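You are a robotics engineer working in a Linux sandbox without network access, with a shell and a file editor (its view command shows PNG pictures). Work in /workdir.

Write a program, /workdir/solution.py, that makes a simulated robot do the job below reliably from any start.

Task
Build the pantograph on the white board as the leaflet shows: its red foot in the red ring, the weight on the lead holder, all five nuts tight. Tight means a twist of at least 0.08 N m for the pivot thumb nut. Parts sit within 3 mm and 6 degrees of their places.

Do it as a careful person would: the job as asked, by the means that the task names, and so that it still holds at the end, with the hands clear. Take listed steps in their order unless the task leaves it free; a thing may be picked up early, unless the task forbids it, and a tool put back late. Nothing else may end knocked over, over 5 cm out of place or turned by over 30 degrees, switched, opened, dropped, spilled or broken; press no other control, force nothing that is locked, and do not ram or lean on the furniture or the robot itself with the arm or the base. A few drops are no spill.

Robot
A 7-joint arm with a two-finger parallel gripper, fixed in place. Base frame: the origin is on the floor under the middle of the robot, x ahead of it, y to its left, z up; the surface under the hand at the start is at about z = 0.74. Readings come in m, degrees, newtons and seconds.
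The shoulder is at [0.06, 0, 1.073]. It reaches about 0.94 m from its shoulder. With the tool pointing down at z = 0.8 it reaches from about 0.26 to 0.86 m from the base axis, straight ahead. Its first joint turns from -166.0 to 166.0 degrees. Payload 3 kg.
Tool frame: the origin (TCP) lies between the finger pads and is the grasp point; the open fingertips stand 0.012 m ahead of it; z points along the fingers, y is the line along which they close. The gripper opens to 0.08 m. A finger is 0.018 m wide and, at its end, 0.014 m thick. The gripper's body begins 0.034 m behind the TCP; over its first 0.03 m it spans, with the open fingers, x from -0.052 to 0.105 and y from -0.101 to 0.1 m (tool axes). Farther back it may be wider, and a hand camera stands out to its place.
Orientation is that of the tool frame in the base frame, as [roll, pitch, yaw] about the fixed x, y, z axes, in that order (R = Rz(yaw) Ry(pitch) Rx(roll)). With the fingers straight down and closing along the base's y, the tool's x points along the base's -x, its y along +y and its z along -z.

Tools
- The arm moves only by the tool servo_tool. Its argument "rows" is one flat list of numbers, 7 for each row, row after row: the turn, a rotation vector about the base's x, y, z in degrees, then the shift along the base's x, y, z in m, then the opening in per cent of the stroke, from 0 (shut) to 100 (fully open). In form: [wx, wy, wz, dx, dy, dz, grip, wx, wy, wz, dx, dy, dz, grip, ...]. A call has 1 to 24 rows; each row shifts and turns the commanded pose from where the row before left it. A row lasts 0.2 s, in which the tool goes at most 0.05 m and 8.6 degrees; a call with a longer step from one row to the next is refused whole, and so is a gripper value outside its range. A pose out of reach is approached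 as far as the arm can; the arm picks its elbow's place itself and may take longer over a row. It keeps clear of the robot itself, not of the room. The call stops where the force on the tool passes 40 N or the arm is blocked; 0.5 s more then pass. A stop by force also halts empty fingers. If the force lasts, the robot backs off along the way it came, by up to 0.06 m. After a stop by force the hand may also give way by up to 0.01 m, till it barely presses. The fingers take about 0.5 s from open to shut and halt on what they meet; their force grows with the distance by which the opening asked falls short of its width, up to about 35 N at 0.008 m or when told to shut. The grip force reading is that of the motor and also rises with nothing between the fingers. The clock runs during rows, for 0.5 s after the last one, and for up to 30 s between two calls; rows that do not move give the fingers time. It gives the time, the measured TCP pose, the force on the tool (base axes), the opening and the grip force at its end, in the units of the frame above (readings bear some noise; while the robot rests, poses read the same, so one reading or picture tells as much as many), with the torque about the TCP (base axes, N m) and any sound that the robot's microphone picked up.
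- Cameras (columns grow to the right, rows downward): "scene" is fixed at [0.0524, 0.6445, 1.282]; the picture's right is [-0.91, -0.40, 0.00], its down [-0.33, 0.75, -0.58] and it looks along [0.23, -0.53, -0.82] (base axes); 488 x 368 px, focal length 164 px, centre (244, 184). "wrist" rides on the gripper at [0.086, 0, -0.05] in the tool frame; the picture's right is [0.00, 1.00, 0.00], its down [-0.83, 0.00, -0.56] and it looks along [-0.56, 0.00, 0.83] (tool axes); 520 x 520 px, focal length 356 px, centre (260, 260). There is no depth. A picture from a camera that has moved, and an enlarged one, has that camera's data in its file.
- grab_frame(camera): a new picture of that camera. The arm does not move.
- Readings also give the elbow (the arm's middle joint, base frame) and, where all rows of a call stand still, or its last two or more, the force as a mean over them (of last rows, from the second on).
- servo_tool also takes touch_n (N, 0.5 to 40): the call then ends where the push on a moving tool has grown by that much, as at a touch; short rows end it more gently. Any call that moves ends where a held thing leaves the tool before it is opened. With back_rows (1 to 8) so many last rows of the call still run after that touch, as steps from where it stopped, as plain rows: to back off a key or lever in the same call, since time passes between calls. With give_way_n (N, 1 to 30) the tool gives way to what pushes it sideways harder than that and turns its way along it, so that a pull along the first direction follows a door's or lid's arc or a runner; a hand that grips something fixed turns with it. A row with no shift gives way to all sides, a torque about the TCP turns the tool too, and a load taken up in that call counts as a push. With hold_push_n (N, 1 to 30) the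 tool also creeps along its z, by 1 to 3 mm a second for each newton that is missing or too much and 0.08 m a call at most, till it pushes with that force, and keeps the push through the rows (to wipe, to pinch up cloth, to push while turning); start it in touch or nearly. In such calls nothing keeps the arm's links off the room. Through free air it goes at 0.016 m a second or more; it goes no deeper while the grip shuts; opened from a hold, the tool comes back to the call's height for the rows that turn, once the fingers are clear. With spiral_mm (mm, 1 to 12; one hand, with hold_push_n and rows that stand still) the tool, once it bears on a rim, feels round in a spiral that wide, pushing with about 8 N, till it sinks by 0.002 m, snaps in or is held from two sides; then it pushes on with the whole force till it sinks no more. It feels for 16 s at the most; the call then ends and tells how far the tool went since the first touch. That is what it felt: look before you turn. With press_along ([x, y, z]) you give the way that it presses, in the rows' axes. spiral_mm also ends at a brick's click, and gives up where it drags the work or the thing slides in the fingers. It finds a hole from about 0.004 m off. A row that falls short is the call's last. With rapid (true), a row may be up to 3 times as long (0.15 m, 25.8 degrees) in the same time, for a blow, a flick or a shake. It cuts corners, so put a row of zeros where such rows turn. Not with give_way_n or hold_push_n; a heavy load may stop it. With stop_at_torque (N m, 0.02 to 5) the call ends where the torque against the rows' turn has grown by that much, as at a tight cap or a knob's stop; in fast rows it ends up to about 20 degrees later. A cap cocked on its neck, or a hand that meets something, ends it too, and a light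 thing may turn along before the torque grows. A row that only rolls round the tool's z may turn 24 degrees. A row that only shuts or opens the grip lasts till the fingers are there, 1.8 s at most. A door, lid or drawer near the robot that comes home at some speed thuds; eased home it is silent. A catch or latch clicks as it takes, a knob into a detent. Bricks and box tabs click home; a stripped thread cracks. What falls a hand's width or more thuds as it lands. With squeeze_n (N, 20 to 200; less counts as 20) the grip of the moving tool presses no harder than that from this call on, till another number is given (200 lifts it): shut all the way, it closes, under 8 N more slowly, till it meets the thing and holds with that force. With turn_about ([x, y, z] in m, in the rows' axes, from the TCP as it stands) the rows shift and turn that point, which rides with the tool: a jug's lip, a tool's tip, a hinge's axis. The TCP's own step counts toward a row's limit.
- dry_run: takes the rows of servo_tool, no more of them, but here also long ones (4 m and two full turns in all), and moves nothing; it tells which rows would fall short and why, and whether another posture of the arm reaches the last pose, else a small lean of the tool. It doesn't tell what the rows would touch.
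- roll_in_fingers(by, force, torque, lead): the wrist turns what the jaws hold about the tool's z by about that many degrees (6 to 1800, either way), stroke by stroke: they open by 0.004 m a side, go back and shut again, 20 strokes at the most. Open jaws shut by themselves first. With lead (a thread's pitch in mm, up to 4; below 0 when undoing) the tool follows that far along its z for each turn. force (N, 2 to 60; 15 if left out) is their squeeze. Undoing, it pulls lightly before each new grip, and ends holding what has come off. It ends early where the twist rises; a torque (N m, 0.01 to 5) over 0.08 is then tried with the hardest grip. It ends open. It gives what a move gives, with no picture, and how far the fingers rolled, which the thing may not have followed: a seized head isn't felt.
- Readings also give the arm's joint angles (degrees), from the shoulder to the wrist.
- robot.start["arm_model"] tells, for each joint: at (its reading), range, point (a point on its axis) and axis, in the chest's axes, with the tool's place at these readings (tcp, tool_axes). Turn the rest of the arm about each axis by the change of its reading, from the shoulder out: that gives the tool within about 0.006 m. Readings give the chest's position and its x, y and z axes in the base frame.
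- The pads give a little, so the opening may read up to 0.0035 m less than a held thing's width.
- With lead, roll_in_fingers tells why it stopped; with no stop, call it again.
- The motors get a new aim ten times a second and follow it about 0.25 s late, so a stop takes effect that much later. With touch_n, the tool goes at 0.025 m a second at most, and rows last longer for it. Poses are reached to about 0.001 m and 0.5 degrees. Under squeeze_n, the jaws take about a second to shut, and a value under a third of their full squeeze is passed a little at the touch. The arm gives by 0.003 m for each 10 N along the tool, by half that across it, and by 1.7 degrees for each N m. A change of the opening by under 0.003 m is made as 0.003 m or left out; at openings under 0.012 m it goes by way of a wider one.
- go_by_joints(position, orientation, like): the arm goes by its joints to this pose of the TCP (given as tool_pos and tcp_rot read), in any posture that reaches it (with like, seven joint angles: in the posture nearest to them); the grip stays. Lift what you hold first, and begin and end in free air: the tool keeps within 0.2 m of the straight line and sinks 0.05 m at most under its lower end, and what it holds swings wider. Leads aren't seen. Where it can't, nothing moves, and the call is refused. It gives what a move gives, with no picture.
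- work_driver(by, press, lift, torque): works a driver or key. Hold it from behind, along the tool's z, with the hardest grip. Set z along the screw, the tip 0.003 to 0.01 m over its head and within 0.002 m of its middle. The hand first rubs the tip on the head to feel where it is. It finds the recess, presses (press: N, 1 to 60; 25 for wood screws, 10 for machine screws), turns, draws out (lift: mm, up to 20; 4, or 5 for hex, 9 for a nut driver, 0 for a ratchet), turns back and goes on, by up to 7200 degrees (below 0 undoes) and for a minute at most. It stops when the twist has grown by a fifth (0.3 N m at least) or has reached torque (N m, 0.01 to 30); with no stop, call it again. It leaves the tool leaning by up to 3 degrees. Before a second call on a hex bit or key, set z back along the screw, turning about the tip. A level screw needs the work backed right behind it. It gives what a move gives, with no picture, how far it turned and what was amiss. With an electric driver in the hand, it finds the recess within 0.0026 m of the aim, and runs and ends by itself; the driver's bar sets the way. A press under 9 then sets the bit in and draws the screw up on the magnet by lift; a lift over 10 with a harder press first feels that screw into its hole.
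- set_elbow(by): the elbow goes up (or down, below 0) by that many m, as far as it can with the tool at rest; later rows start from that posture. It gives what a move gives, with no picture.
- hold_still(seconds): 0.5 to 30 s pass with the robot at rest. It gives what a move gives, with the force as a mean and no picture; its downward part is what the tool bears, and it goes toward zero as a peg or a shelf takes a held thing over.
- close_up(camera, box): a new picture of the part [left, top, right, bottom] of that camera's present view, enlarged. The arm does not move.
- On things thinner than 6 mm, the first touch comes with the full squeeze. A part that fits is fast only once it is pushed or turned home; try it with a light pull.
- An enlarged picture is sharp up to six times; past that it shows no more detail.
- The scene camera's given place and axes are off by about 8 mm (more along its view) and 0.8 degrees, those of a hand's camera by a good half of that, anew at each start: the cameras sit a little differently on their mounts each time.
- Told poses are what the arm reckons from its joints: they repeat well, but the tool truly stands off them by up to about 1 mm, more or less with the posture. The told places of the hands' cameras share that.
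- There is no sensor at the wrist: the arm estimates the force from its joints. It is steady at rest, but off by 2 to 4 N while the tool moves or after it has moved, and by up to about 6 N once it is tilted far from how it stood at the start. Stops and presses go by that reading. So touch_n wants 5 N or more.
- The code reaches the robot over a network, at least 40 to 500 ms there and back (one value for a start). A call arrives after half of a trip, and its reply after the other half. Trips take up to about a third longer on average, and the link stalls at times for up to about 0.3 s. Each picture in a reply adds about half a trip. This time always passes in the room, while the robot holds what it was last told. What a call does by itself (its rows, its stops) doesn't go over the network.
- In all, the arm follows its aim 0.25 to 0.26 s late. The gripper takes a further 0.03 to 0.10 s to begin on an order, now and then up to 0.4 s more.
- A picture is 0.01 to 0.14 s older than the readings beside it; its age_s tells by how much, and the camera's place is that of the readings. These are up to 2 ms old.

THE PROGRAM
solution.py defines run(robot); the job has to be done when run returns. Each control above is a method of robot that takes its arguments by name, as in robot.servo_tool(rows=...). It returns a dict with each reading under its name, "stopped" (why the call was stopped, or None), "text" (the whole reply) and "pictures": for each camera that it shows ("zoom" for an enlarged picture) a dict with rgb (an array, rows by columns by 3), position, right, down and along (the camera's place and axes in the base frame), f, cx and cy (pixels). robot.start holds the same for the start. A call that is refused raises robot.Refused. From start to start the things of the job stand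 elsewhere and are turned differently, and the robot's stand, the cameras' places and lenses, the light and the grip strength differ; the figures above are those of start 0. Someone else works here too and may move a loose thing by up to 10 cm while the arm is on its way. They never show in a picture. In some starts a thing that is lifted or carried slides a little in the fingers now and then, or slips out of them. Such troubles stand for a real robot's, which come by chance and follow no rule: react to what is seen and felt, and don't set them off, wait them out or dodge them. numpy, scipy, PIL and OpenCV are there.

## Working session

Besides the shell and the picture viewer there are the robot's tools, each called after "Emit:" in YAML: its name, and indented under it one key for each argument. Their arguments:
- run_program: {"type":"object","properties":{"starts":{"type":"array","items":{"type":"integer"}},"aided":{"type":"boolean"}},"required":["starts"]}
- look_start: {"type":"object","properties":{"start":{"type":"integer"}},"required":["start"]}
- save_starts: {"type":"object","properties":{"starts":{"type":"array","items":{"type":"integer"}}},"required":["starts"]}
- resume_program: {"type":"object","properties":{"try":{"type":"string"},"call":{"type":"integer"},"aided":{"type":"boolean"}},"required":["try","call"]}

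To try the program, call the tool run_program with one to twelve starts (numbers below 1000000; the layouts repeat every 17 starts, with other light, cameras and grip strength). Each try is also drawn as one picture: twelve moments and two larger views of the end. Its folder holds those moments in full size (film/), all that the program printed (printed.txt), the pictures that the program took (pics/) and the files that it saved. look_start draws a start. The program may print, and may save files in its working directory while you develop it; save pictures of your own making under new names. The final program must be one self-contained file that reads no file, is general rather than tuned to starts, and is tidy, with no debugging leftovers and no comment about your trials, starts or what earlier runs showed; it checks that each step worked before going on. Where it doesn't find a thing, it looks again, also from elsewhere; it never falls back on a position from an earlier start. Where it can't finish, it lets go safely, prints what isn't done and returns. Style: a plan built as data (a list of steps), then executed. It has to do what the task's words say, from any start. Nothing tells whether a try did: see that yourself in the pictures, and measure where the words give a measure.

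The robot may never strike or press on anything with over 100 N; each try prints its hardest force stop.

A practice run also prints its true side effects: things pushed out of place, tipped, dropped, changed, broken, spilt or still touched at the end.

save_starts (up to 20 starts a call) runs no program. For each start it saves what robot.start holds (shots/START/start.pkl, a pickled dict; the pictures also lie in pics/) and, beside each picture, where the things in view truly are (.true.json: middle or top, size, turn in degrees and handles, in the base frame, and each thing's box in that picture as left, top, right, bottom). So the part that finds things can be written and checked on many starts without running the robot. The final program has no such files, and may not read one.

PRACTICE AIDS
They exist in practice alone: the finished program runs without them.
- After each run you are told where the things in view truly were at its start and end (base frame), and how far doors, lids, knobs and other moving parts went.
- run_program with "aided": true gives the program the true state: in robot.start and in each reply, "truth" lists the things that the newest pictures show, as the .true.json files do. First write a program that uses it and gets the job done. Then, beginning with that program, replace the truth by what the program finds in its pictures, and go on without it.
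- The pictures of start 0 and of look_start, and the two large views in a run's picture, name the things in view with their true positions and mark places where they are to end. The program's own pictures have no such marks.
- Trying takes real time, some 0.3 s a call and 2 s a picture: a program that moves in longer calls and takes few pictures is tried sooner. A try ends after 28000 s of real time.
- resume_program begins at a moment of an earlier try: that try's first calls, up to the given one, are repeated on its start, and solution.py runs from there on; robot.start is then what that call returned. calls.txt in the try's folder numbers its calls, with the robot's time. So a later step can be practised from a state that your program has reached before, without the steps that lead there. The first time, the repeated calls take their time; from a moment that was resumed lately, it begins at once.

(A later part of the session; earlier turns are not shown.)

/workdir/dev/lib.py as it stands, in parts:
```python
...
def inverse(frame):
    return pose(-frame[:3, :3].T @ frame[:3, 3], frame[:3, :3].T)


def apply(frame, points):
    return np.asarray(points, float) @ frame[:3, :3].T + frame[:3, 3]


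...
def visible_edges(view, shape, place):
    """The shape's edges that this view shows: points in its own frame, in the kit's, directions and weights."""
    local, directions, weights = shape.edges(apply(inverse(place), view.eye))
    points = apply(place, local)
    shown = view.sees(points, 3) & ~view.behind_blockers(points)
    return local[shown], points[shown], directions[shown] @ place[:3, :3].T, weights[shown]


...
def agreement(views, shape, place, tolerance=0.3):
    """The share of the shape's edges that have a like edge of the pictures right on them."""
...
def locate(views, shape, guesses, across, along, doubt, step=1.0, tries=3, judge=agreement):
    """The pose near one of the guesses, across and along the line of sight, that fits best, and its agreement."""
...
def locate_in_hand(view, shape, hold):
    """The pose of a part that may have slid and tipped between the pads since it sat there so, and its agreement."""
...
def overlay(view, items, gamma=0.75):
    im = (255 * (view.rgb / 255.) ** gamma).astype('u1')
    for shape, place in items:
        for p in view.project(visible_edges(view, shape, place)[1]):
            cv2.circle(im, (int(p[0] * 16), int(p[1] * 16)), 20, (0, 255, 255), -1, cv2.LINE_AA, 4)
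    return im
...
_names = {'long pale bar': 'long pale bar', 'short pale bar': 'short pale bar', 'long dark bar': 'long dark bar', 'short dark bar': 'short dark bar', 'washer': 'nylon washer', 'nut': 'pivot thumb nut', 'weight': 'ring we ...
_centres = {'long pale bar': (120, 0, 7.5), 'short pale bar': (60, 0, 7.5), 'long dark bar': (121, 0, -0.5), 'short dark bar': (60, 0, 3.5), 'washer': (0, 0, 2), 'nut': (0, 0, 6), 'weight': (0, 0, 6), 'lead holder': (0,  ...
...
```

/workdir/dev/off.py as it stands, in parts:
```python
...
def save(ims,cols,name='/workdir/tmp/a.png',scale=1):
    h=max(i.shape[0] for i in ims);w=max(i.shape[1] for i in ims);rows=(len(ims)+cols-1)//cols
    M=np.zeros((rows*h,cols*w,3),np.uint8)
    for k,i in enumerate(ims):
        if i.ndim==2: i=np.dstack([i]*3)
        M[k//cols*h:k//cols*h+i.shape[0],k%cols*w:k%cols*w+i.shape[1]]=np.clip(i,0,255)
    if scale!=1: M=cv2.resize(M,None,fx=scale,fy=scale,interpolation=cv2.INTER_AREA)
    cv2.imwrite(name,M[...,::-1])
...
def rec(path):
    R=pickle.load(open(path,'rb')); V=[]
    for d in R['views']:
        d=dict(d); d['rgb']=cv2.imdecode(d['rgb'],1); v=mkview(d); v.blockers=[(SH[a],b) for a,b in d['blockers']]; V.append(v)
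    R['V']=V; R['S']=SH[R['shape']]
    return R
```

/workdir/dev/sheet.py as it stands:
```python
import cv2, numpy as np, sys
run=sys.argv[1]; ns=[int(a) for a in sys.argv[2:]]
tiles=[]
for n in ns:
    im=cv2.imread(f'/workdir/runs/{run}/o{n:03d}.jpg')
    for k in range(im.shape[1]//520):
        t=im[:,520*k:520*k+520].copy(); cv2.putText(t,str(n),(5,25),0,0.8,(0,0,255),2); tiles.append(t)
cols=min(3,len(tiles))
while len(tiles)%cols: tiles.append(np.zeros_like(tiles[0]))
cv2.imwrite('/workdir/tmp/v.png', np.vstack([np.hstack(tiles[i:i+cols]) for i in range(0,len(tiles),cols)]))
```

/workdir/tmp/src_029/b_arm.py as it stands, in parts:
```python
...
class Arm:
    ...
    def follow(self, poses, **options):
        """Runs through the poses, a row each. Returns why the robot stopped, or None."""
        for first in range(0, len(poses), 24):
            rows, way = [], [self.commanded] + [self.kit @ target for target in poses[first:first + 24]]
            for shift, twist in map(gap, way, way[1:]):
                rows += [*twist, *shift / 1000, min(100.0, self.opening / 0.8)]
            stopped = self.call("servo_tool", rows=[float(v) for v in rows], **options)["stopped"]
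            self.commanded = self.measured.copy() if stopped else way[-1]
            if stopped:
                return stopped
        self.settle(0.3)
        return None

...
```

View /workdir/tmp/v.png

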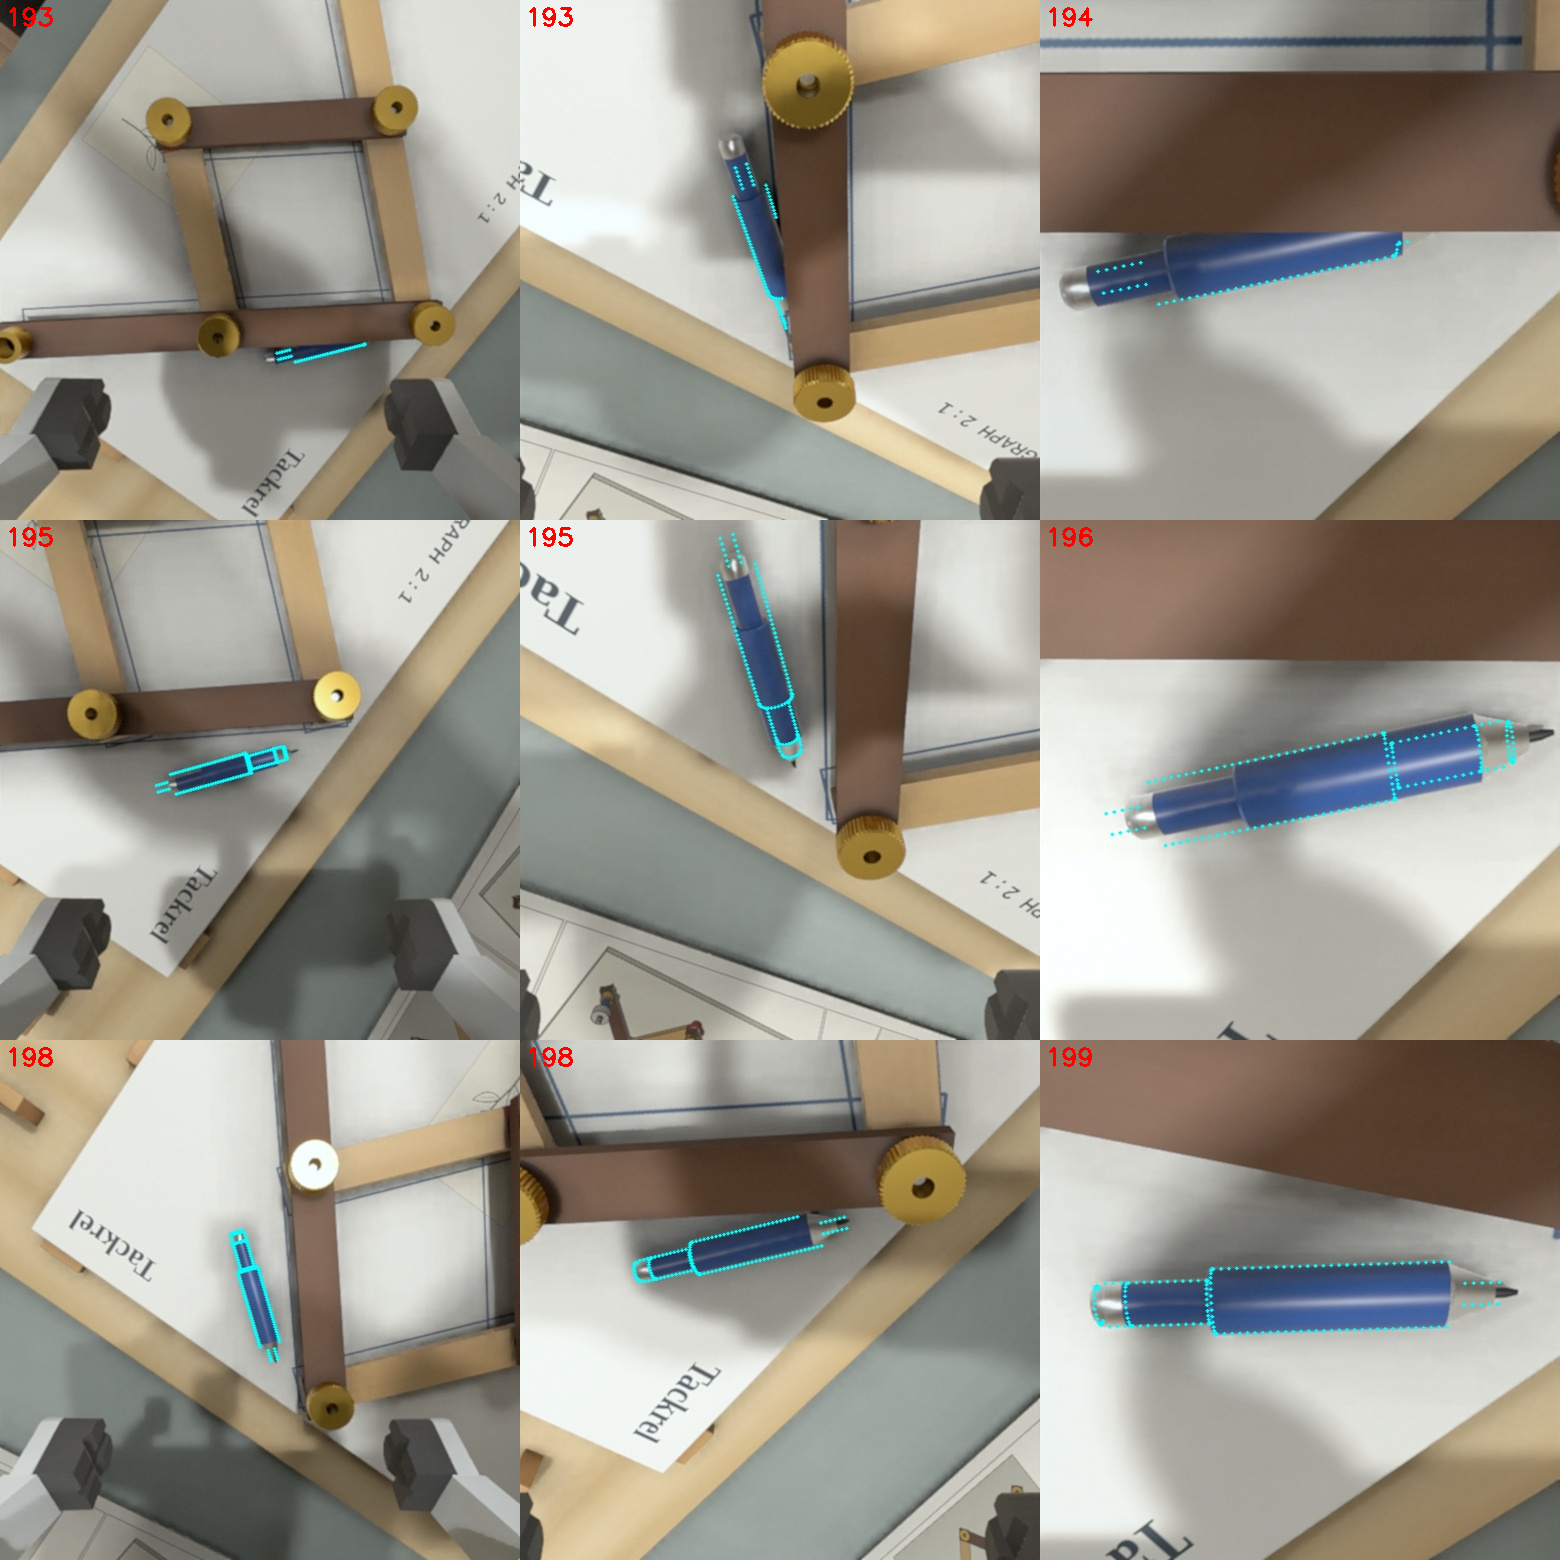

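```bash
cd /workdir && awk '/^198 /{p=1} /^204 /{p=0} p' runs/029_start67/trace.txt | sed -e "s/servo_tool //; s/stopped in row/row/; s/the commanded pose is now the measured one//" | cut -c1-200; python3 dev/sheet.py 029_start67 197 199 200 201 202 203 2>&1 | tail -1
```

```text
198 seat lead holder's top fit 0.83 at [154.5 -77.2   1.3] yaw -0.00 tilt 0.0 d [-0.5  -2.24  1.33] [ 0.05 -0.02 -0.  ]
   # 857 1227.1 {'rows': 1} [154.5 -76.1 105.2] h90.0 l0.1 F [0.2, 1.2, -1.6] T [-0.19, 0.03, -0.12] w 0.0254 24.8 q 32 -16 -35 
199 in hand weight fit 0.89 at [153.4 -69.6 102.6] yaw 90.09 tilt 24.6 d [ 9.27  0.84 10.32] [-0.92 24.64  0.24] ERR [ 0.3  7.9 13.9] tilt 1
   # 859 1228.3 {'rows': 1} [154.3 -75.9 111.2] h-269.9 l0.1 F [0.0, 0.5, -2.2] T [0.06, 0.02, -0.09] w 0.0254 24.8 q 32 -16 -34 
   # 860 1229.9 {'rows': 4} [155.1 -83.4 111.2] h89.9 l24.6 F [0.4, 1.3, -1.8] T [-0.11, 0.05, -0.13] w 0.0254 25.2 q 15 5 -95 
   # 861 1230.9 {'rows': 2} [155.3 -83.3  90.9] h90.0 l24.6 F [0.3, 0.8, -2.2] T [-0.02, -0.1, -0.11] w 0.0254 25.3 q 14 6 -102 
200 in hand weight fit 0.58 at [154.4 -74.4  93.3] yaw 89.97 tilt 5.6 d [3.35 0.43 0.85] [-0.39  5.63  0.03] ERR [-0.8  4.7 17. ] tilt 23
   # 863 1232.1 {'rows': 1} [154.8 -83.9 109. ] h89.9 l24.8 F [0.2, 0.2, -3.0] T [-0.03, -0.02, -0.11] w 0.0254 24.6 q 15 5 -96 
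   # 864 1232.9 {'rows': 1} [155.7 -86.1 109.7] h-269.9 l30.3 F [0.3, 0.4, -2.0] T [-0.01, -0.03, -0.09] w 0.0254 25.2 q 12 7 -114 
   # 865 1233.9 {'rows': 2} [155.6 -86.2  90.1] h-269.9 l30.3 F [0.5, -0.1, 2.4] T [0.09, 0.16, -0.01] w 0.0254 25.6 q 12 7 -120 
201 in hand weight fit 0.79 at [152.9 -68.2  94.1] yaw 90.01 tilt 6.2 d [8.19 1.47 1.04] [ 0.3  -6.16  0.02] ERR [-2.2 11.1 18.8] tilt 29
   # 867 1235.4 {'rows': 2} [156.6 -93.6  87.2] h-269.9 l24.9 F [-0.3, 5.1, 13.6] T [0.06, 0.03, -0.15] w 0.0254 24.8 q 13 6 -106 
TROUBLE the hand did not get there: out of reach
STEP weight on the lead holder
   # 868 1236.6 {'rows': 3} [155.4 -94.3 100.6] h89.8 l23.8 F [-0.5, 5.7, -6.0] T [-0.08, 0.11, -0.17] w 0.0254 25.0 q 14 5 -97 
   # 869 1237.6 {'rows': 2} [160.6 -77.2 146.9] h74.9 l24.5 F [0.6, 1.3, -1.2] T [-0.15, 0.08, -0.33] w 0.0254 25.5 q 19 2 -63 
   # 871 1238.7 {'rows': 2} [ 150.5 -111.1  104.3] h75.0 l24.5 F [2.0, 1.1, -1.3] T [-0.13, 0.24, -0.11] w 0.0254 24.5 q 15 7 -96 
202 seat lead holder's top fit 0.64 at [156.3 -76.1   0.6] yaw -0.00 tilt 0.1 d [ 1.4  -1.11  0.65] [-0.01  0.1   0.  ]
   # 873 1239.8 {'rows': 1} [155.3 -95.  101.1] h75.1 l24.4 F [1.0, 0.8, -1.0] T [-0.15, 0.01, -0.18] w 0.0254 25.1 q 15 7 -93 
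   # 874 1240.6 {'rows': 1} [154.6 -94.2  91.8] h75.1 l24.4 F [1.0, 0.1, -0.8] T [-0.14, 0.08, -0.06] w 0.0254 25.1 q 15 8 -98 
203 in hand weight fit 0.48 at [155.8 -82.6  77.1] yaw 75.15 tilt 13.9 d [ -5.4   -1.07 -16.77] [ 1.64 14.17 -0.2 ] ERR [0.5 7.9 0.8] tilt 23
TROUBLE the weight is not seen in the fingers
STEP weight on the lead holder
   # 876 1242.1 {'rows': 2} [154.4 -94.7 109.6] h75.0 l24.3 F [1.4, 0.7, -1.2] T [-0.05, 0.06, -0.21] w 0.0254 24.7 q 16 7 -86 
   # 877 1244.5 {'rows': 9} [ 389.  -152.7   24. ] h60.1 l24.3 F [0.4, 1.1, -0.4] T [-0.14, 0.13, -0.21] w 0.0254 25.5 q 0 -4 -95 
   # 878 1246.6 {'rows': 7, 'touch_n': 6} [ 388.7 -152.1    9.7] h60.1 l24.3 F [1.3, 0.5, 0.6] T [-0.12, 0.15, -0.2] w 0.0254 24.9 q -1 -3 -98 row 7: the force on the tool changed by as much as was as
   # 879 1247.6 {'rows': 1} [ 388.7 -152.1    9.8] h60.1 l24.3 F [1.2, 0.6, 0.5] T [-0.13, 0.14, -0.21] w 0.0365 0.1 q -1 -3 -98 
   # 880 1249.1 {'rows': 5} [ 389.1 -152.7   54.5] h60.1 l24.2 F [1.0, 0.9, -0.7] T [-0.23, 0.08, -0.28] w 0.0365 0.1 q 2 -7 -87 
   # 881 1250.8 {'rows': 1} [ 389.  -152.2   54.4] h59.7 l23.9 F [0.8, 0.6, -1.2] T [-0.1, 0.03, -0.17] w 0.0798 0.1 q 3 -7 -86 
   # 882 1254.1 {'rows': 13} [145.3 -42.8 159.2] h-255.1 l30.2 F [1.7, 0.5, 0.4] T [-0.06, 0.03, -0.26] w 0.0798 0.0 q 53 -31 -34 
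   # 883 1255.5 set_elbow {'by': 0.2} [145.4 -42.7 158.2] h-255.3 l30.2 F [1.5, 1.1, 0.0] T [-0.06, -0.03, -0.31] w 0.0798 0.0 q 32 -8 -28 out of reach, approached as far as the arm can: row 1
   # 885 1259.4 {'rows': 16} [158.  -74.5 136.2] h14.9 l0.1 F [0.5, 0.6, -0.2] T [-0.09, -0.06, -0.1] w 0.0798 0.0 q 30 -15 42 
```

View /workdir/tmp/v.png

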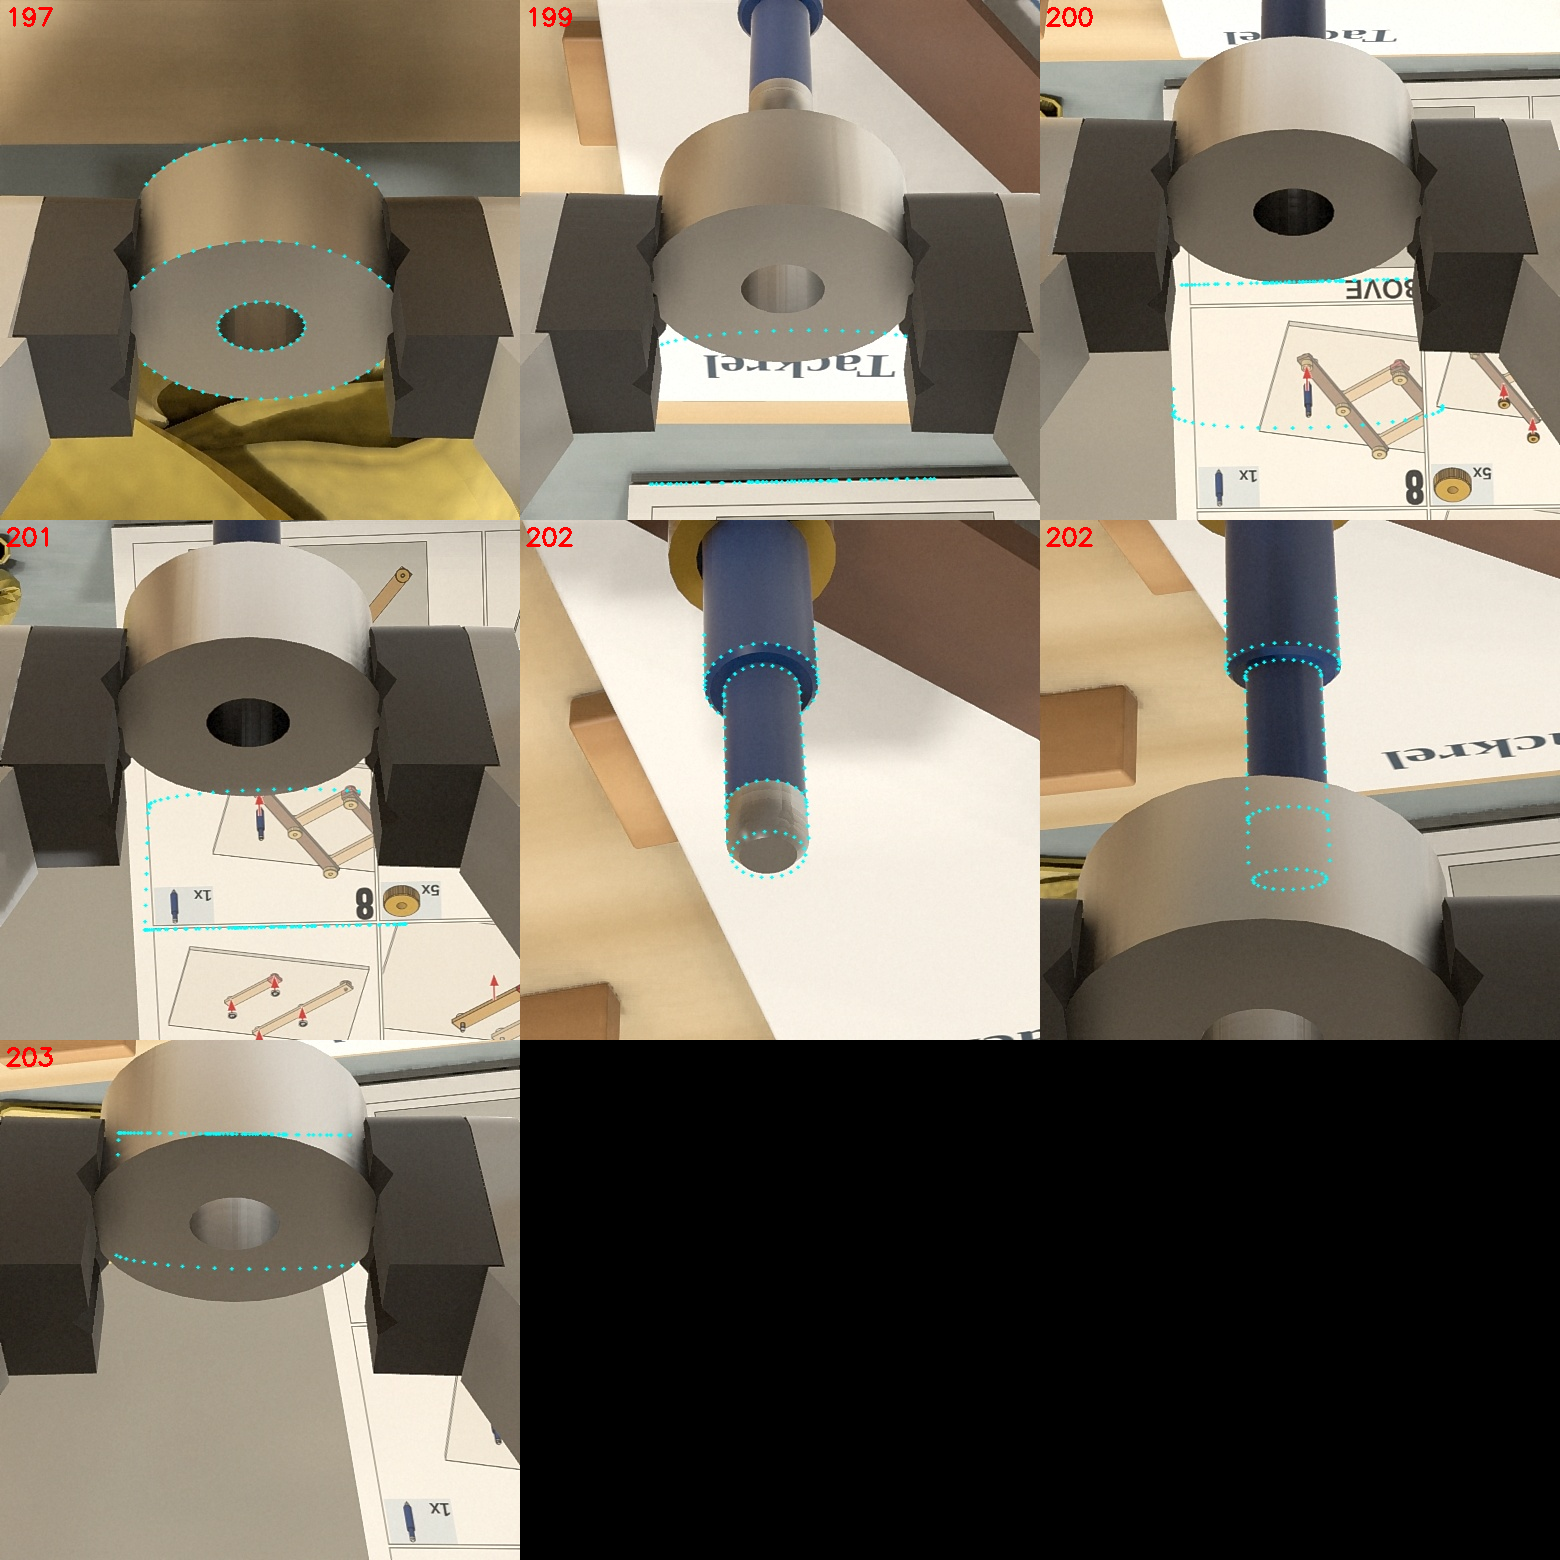

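```bash
cd /workdir && cat > tmp/ih.py <<'E'
import re,sys,glob,numpy as np
n=0
for f in sorted(glob.glob(sys.argv[1])):
    for l in open(f):
        m=re.match(r'(\d+) in hand (.*?) fit (\S+) .* d \[(.*?)\] \[(.*?)\] ERR \[(.*?)\](.*)',l)
        if m:
            n+=1
            d,t,e=(np.array(m.group(k).split(),float) for k in (4,5,6))
            if np.linalg.norm(d)>2.5 or np.linalg.norm(t)>3.5 or np.linalg.norm(e)>3 or float(m.group(3))<0.75: print(f.split('/')[1],m.group(1),m.group(2),m.group(3),'d',d.round(1),t.round(0),'E',e,m.group(7)[-16:])
print(n)
E
python3 tmp/ih.py 'runs/02[79]_start*/trace.txt'; cat dev/off.py
```

```text
027_start51 003 long pale bar 0.79 d [-1.4  0.7  5.3] [-0. -2.  0.] E [-1.5 -1.2  3.9]  yaw 0.45 tilt 1
027_start54 017 long pale bar 0.71 d [ 0.6 -0.8  1.1] [ 0. -0. -0.] E [-243.4 -110.5   13.7] w -64.33 tilt 90
027_start54 019 long pale bar 0.70 d [0.1 0.1 0.1] [0. 0. 0.] E [ 7.9 71.9 28.8] aw 82.08 tilt 90
027_start54 021 long pale bar 0.73 d [ 0.3 -0.1 -0.7] [-0.  1. -0.] E [ 8.6 72.7 28.3] aw 81.46 tilt 90
027_start55 010 short pale bar 0.74 d [-0.   0.3 -0.1] [-0.  0.  0.] E [0.1 0.2 0.7] yaw -0.23 tilt 0
027_start55 049 long dark bar 0.87 d [ 0.1 -0.2 -4.8] [-0.  4. -0.] E [ 0.1 -1.4  2.5]  yaw 0.14 tilt 5
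027_start56 019 short pale bar 0.80 d [-4.1  0.   0.4] [ 0. -1.  0.] E [-2.4 -3.   1.7] yaw -0.29 tilt 0
027_start56 020 short pale bar 0.81 d [ 0.5 -0.   0.1] [ 0.  0. -0.] E [-1.8 -2.4  1.6]  yaw 0.37 tilt 1
027_start56 060 long dark bar 0.82 d [ 0.6 -1.4  7.1] [-1. -4. -1.] E [-0.7 -1.4  8. ] yaw -0.59 tilt 0
027_start56 061 long dark bar 0.91 d [-1.1  1.4 -7.1] [0. 4. 1.] E [0.1 0.5 0.6]  yaw 0.27 tilt 0
027_start56 073 short dark bar 0.97 d [2.1 0.  3.3] [0. 2. 0.] E [0.8 0.5 0.9] yaw 0.25 tilt 28
027_start57 082 nut 0.81 d [ 4.6  0.2 -0.9] [-0.  5.  0.] E [-0.6  4.4 -0.9] tilt 0 turn 67.0
027_start58 012 short pale bar 0.85 d [-0.  -0.  -2.6] [ 0. -3.  0.] E [ 0.4 -0.6  0.6] yaw -0.23 tilt 3
027_start58 114 nut 0.92 d [ 1.5 -0.2  0.3] [-0. -4. -0.] E [0.7 0.8 0.3] t 44 turn -164.0
027_start59 013 short pale bar 0.71 d [-0. -0. -0.] [ 0.  0. -0.] E [0.7 0.4 0.7]  yaw 0.13 tilt 0
027_start59 106 long dark bar 0.64 d [ 3.4 -0.4  0.2] [ 1. -0. -0.] E [-0.6  2.6  1.9] yaw -0.54 tilt 3
027_start59 119 long pale bar 0.41 d [1.1 0.2 0.5] [-0. -3.  0.] E [2.5 1.1 1.6] yaw -0.01 tilt 3
027_start59 122 long pale bar 0.53 d [ 4.4  0.2 -1.6] [ 0.  7. -0.] E [ 1.6  0.5 -0.2]  yaw 0.19 tilt 2
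027_start60 006 long pale bar 0.73 d [ 0.  -0.   0.3] [-0. -0. -0.] E [1.  0.1 0.7] yaw -0.38 tilt 0
027_start60 010 short pale bar 0.73 d [-0.   0.   0.4] [ 0. -0.  0.] E [-0.1 -0.4  0.6]  yaw 0.05 tilt 0
027_start60 047 long dark bar 0.93 d [-1.8  0.3  2.3] [-1.  0.  0.] E [ 0.1 -1.   0.3] yaw -0.01 tilt 0
027_start61 045 long dark bar 0.71 d [ 0.1 -0.1  0.3] [-0.  0. -0.] E [ 0.3 -0.2  1.1]  yaw 0.43 tilt 1
027_start63 003 long pale bar 0.90 d [-1.3  1.3  1.9] [ 0. -0. -0.] E [-0.7  0.2  1.1] yaw -0.68 tilt 0
027_start66 080 washer 0.52 d [0.2 0.6 0.6] [0. 0. 0.] E [172.4 103.1  24.8]  tilt 0
027_start66 082 washer 0.89 d [ 3.7  0.8 13.4] [-2. 27.  1.] E [-4.9  1.8 38. ]  tilt 1
029_start51 003 long pale bar 0.76 d [-1.7 -0.4  6.2] [-0. -2. -0.] E [-0.5 -1.   4.2] yaw -0.21 tilt 0
029_start54 073 short dark bar 0.97 d [ 0.2 -0.1 -2.5] [-0.  2. -0.] E [ 0.3 -0.4  0.5] yaw -0.40 tilt 3
029_start58 080 short dark bar 0.80 d [ 0.   0.3 -1.2] [-0.  5.  0.] E [ 1.2 -0.   1.7]  yaw 0.17 tilt 4
029_start58 294 lead holder 0.75 d [ 2.4 -0.2 -1.2] [-0. -2. -0.] E [ 1.5 -0.2  0.2]  tilt 90
029_start58 327 weight 0.98 d [ -0.4   0.1 -14.5] [-0. -0.  0.] E [ 0.4 -1.3  4.1]  tilt 0
029_start60 006 long pale bar 0.73 d [ 0.  -0.   0.2] [ 0. -0. -0.] E [0.5 0.  0.8] yaw -0.10 tilt 0
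029_start60 010 short pale bar 0.73 d [-0.2 -0.3 -0.9] [0. 0. 0.] E [ 0.7  0.1 -0.2] yaw -0.05 tilt 0
029_start60 063 short dark bar 0.84 d [ 0.1  0.2 -4.2] [ 0. -5. -0.] E [ 0.  -0.4  0.7]  yaw 0.23 tilt 5
029_start60 065 short dark bar 0.74 d [ 0.1 -0.  -0.1] [ 0.  1. -0.] E [ 0.1 -0.6  1.2]  yaw 0.19 tilt 1
029_start60 191 lead holder 0.86 d [ 3.2 -0.2  1.6] [-1. -3. -0.] E [-0.2  2.7  1.2]  tilt 1
029_start61 126 nut 0.82 d [-1.3 -0.6 -0.6] [-0. -4. -0.] E [-0.1  1.4  1.9] lt 90 turn -51.0
029_start63 053 long dark bar 0.94 d [-0.1  0.2 -2.6] [-0.  3.  0.] E [-1.1  0.3  0.1]  yaw 0.43 tilt 3
029_start63 078 short dark bar 0.94 d [3.  0.5 1.3] [0. 2. 0.] E [ 0.4 -1.   0.4]  yaw 0.45 tilt 0
029_start63 107 nut 0.92 d [ 0.8  0.  -4.2] [ 0. -0.  0.] E [-0.3  0.2 -0.4] lt 0 turn -157.0
029_start63 130 nut 0.89 d [ 1.5 -0.4  3.6] [ 1.  3. -0.] E [ 1.  -3.7  0.1] lt 90 turn 140.0
029_start63 173 nut 0.87 d [-0.7 -0.5  0.4] [-1. 13.  0.] E [ 0.3 -1.2 -1. ] lt 90 turn -45.0
029_start66 209 lead holder 0.74 d [ 2.6 -0.  -0.3] [-0. -0. -0.] E [-0.6  0.6  0.4]  tilt 90
029_start67 003 long pale bar 0.95 d [-1.7  0.   2.2] [ 0. -0.  0.] E [ 1.2 -1.   0.2] yaw -0.10 tilt 0
029_start67 025 washer 0.90 d [-2.2 -0.  -1.1] [-0. -1. -0.] E [ 1.4 -0.8  0.5]  tilt 1
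029_start67 140 nut 0.82 d [-2.  -0.2 -0.5] [ 0. -2.  0.] E [0.4 0.  3.1] lt 90 turn 130.0
029_start67 199 weight 0.89 d [ 9.3  0.8 10.3] [-1. 25.  0.] E [ 0.3  7.9 13.9]  tilt 1
029_start67 200 weight 0.58 d [3.4 0.4 0.8] [-0.  6.  0.] E [-0.8  4.7 17. ]  tilt 23
029_start67 201 weight 0.79 d [8.2 1.5 1. ] [ 0. -6.  0.] E [-2.2 11.1 18.8]  tilt 29
029_start67 203 weight 0.48 d [ -5.4  -1.1 -16.8] [ 2. 14. -0.] E [0.5 7.9 0.8]  tilt 23
029_start68 013 short pale bar 0.71 d [-0. -0.  0.] [-0.  0.  0.] E [-0.9 -0.5 -0.4]  yaw 0.37 tilt 0
029_start70 045 long dark bar 0.72 d [ 0.6 -0.  -0.4] [ 0.  0. -0.] E [-0.7  0.7 -0. ]  yaw 0.38 tilt 1
784
import sys; sys.path.insert(0,'/workdir/dev')
from lib import *
def mkview(d):
    v=View(dict(rgb=d['rgb'],f=d['f'],cx=d['c'][0]+.5,cy=d['c'][1]+.5,position=[0,0,0],right=[1,0,0],down=[0,1,0],along=[0,0,1]),d['camera'],d['tool']); v.opening=d['opening']; return v
def load(n):
    D=pickle.load(open(f'/workdir/data/s{n}.pkl','rb'))
    D['survey']=[mkview(d) for d in D['views'] if d['tag']=='survey']
    D['nut']=[mkview(d) for d in D['views'] if d['tag']=='nut']
    for t in D['truth']:
        t['p']=apply(inverse(D['kit']),1000*np.array(t['centre'])); t['a']=wrap(t.get('yaw',0)-bearing(D['kit'][:3,0]))
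    return D
def save(ims,cols,name='/workdir/tmp/a.png',scale=1):
    h=max(i.shape[0] for i in ims);w=max(i.shape[1] for i in ims);rows=(len(ims)+cols-1)//cols
    M=np.zeros((rows*h,cols*w,3),np.uint8)
    for k,i in enumerate(ims):
        if i.ndim==2: i=np.dstack([i]*3)
        M[k//cols*h:k//cols*h+i.shape[0],k%cols*w:k%cols*w+i.shape[1]]=np.clip(i,0,255)
    if scale!=1: M=cv2.resize(M,None,fx=scale,fy=scale,interpolation=cv2.INTER_AREA)
    cv2.imwrite(name,M[...,::-1])
SH={s.name:s for s in list(globals().values()) if isinstance(s,Shape)}
def rec(path):
    R=pickle.load(open(path,'rb')); V=[]
    for d in R['views']:
        d=dict(d); d['rgb']=cv2.imdecode(d['rgb'],1); v=mkview(d); v.blockers=[(SH[a],b) for a,b in d['blockers']]; V.append(v)
    R['V']=V; R['S']=SH[R['shape']]
    return R
```

```bash
cd /workdir && cat > tmp/ih2.py <<'E'
import sys; sys.path.insert(0,'dev')
from off import *
import lib
def err(R,place):
    c=apply(place,lib._centres[R['shape']]); ts=[apply(inverse(R['kit']),1000*np.array(t['centre'])) for t in R['truth'] if t['name']==lib._names[R['shape']]]
    return min((c-p for p in ts),key=np.linalg.norm).round(1) if ts else None
if __name__=='__main__':
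  ims=[]
  for a in sys.argv[1:]:
    R=rec('runs/%s_start%s/r%03d.pkl'%(*a.split('/')[:2],int(a.split('/')[2]))); v=R['V'][0]; S=R['S']; hold=inverse(v.tool)@R['before']
    near=locate([v],S,[R['before']],2.4,0,[1.5,1,0.5,0.5,2,0.5],0.8,1)
    got=locate_in_hand(v,S,hold)
    print(a,S.name,'before %.2f'%agreement([v],S,R['before']),'near %.2f'%near[1],err(R,near[0]),len(visible_edges(v,S,near[0])[0]),'got %.2f'%got[1],err(R,got[0]),len(visible_edges(v,S,got[0])[0]),'pads',apply(inverse(v.tool)@got[0],S.middle).round(1))
    ims+=[lib.overlay(v,[(S,near[0])]),lib.overlay(v,[(S,got[0])])]
  save(ims,4,'tmp/v.png',0.75)
E
python3 tmp/ih2.py 029/67/199 029/51/3 027/56/60 027/66/82 027/57/82 029/58/327 029/63/107 027/56/19
```

```text
029/67/199 weight before 0.05 near 0.17 [ 1.6 -0.4  4.8] 79 got 0.89 [ 0.3  7.9 13.9] 89 pads [-8.7  0.8 -3.7]
029/51/3 long pale bar before 0.30 near 0.61 [-0.6 -0.6 -3.3] 98 got 0.76 [-0.5 -1.   4.2] 86 pads [-40.1  -0.4  -2.4]
027/56/60 long dark bar before 0.77 near 0.74 [-0.  -0.1  0.6] 94 got 0.82 [-0.7 -1.4  8. ] 66 pads [-42.   -1.5  -4.8]
027/66/82 washer before 0.31 near 0.49 [-1.4 -0.5 24.8] 63 got 0.89 [-4.9  1.8 38. ] 72 pads [-4.   1.4 -6.1]
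027/57/82 nut before 0.47 near 0.70 [-0.7  1.5  0.2] 90 got 0.81 [-0.6  4.4 -0.9] 92 pads [ 0.2  0.2 10.8]
029/58/327 weight before 0.23 near 0.44 [ 0.7 -0.8 19.5] 85 got 0.98 [ 0.4 -1.3  4.1] 118 pads [ 5.1  0.1 22.8]
029/63/107 nut before 0.11 near 0.14 [ 0.6 -0.2  4.6] 71 got 0.92 [-0.3  0.2 -0.4] 72 pads [-1.4 -0.4  9.9]
027/56/19 short pale bar before 0.80 near 0.57 [0.7 0.7 1.6] 115 got 0.80 [-2.4 -3.   1.7] 72 pads [39.4 -0.1  1.8]
```

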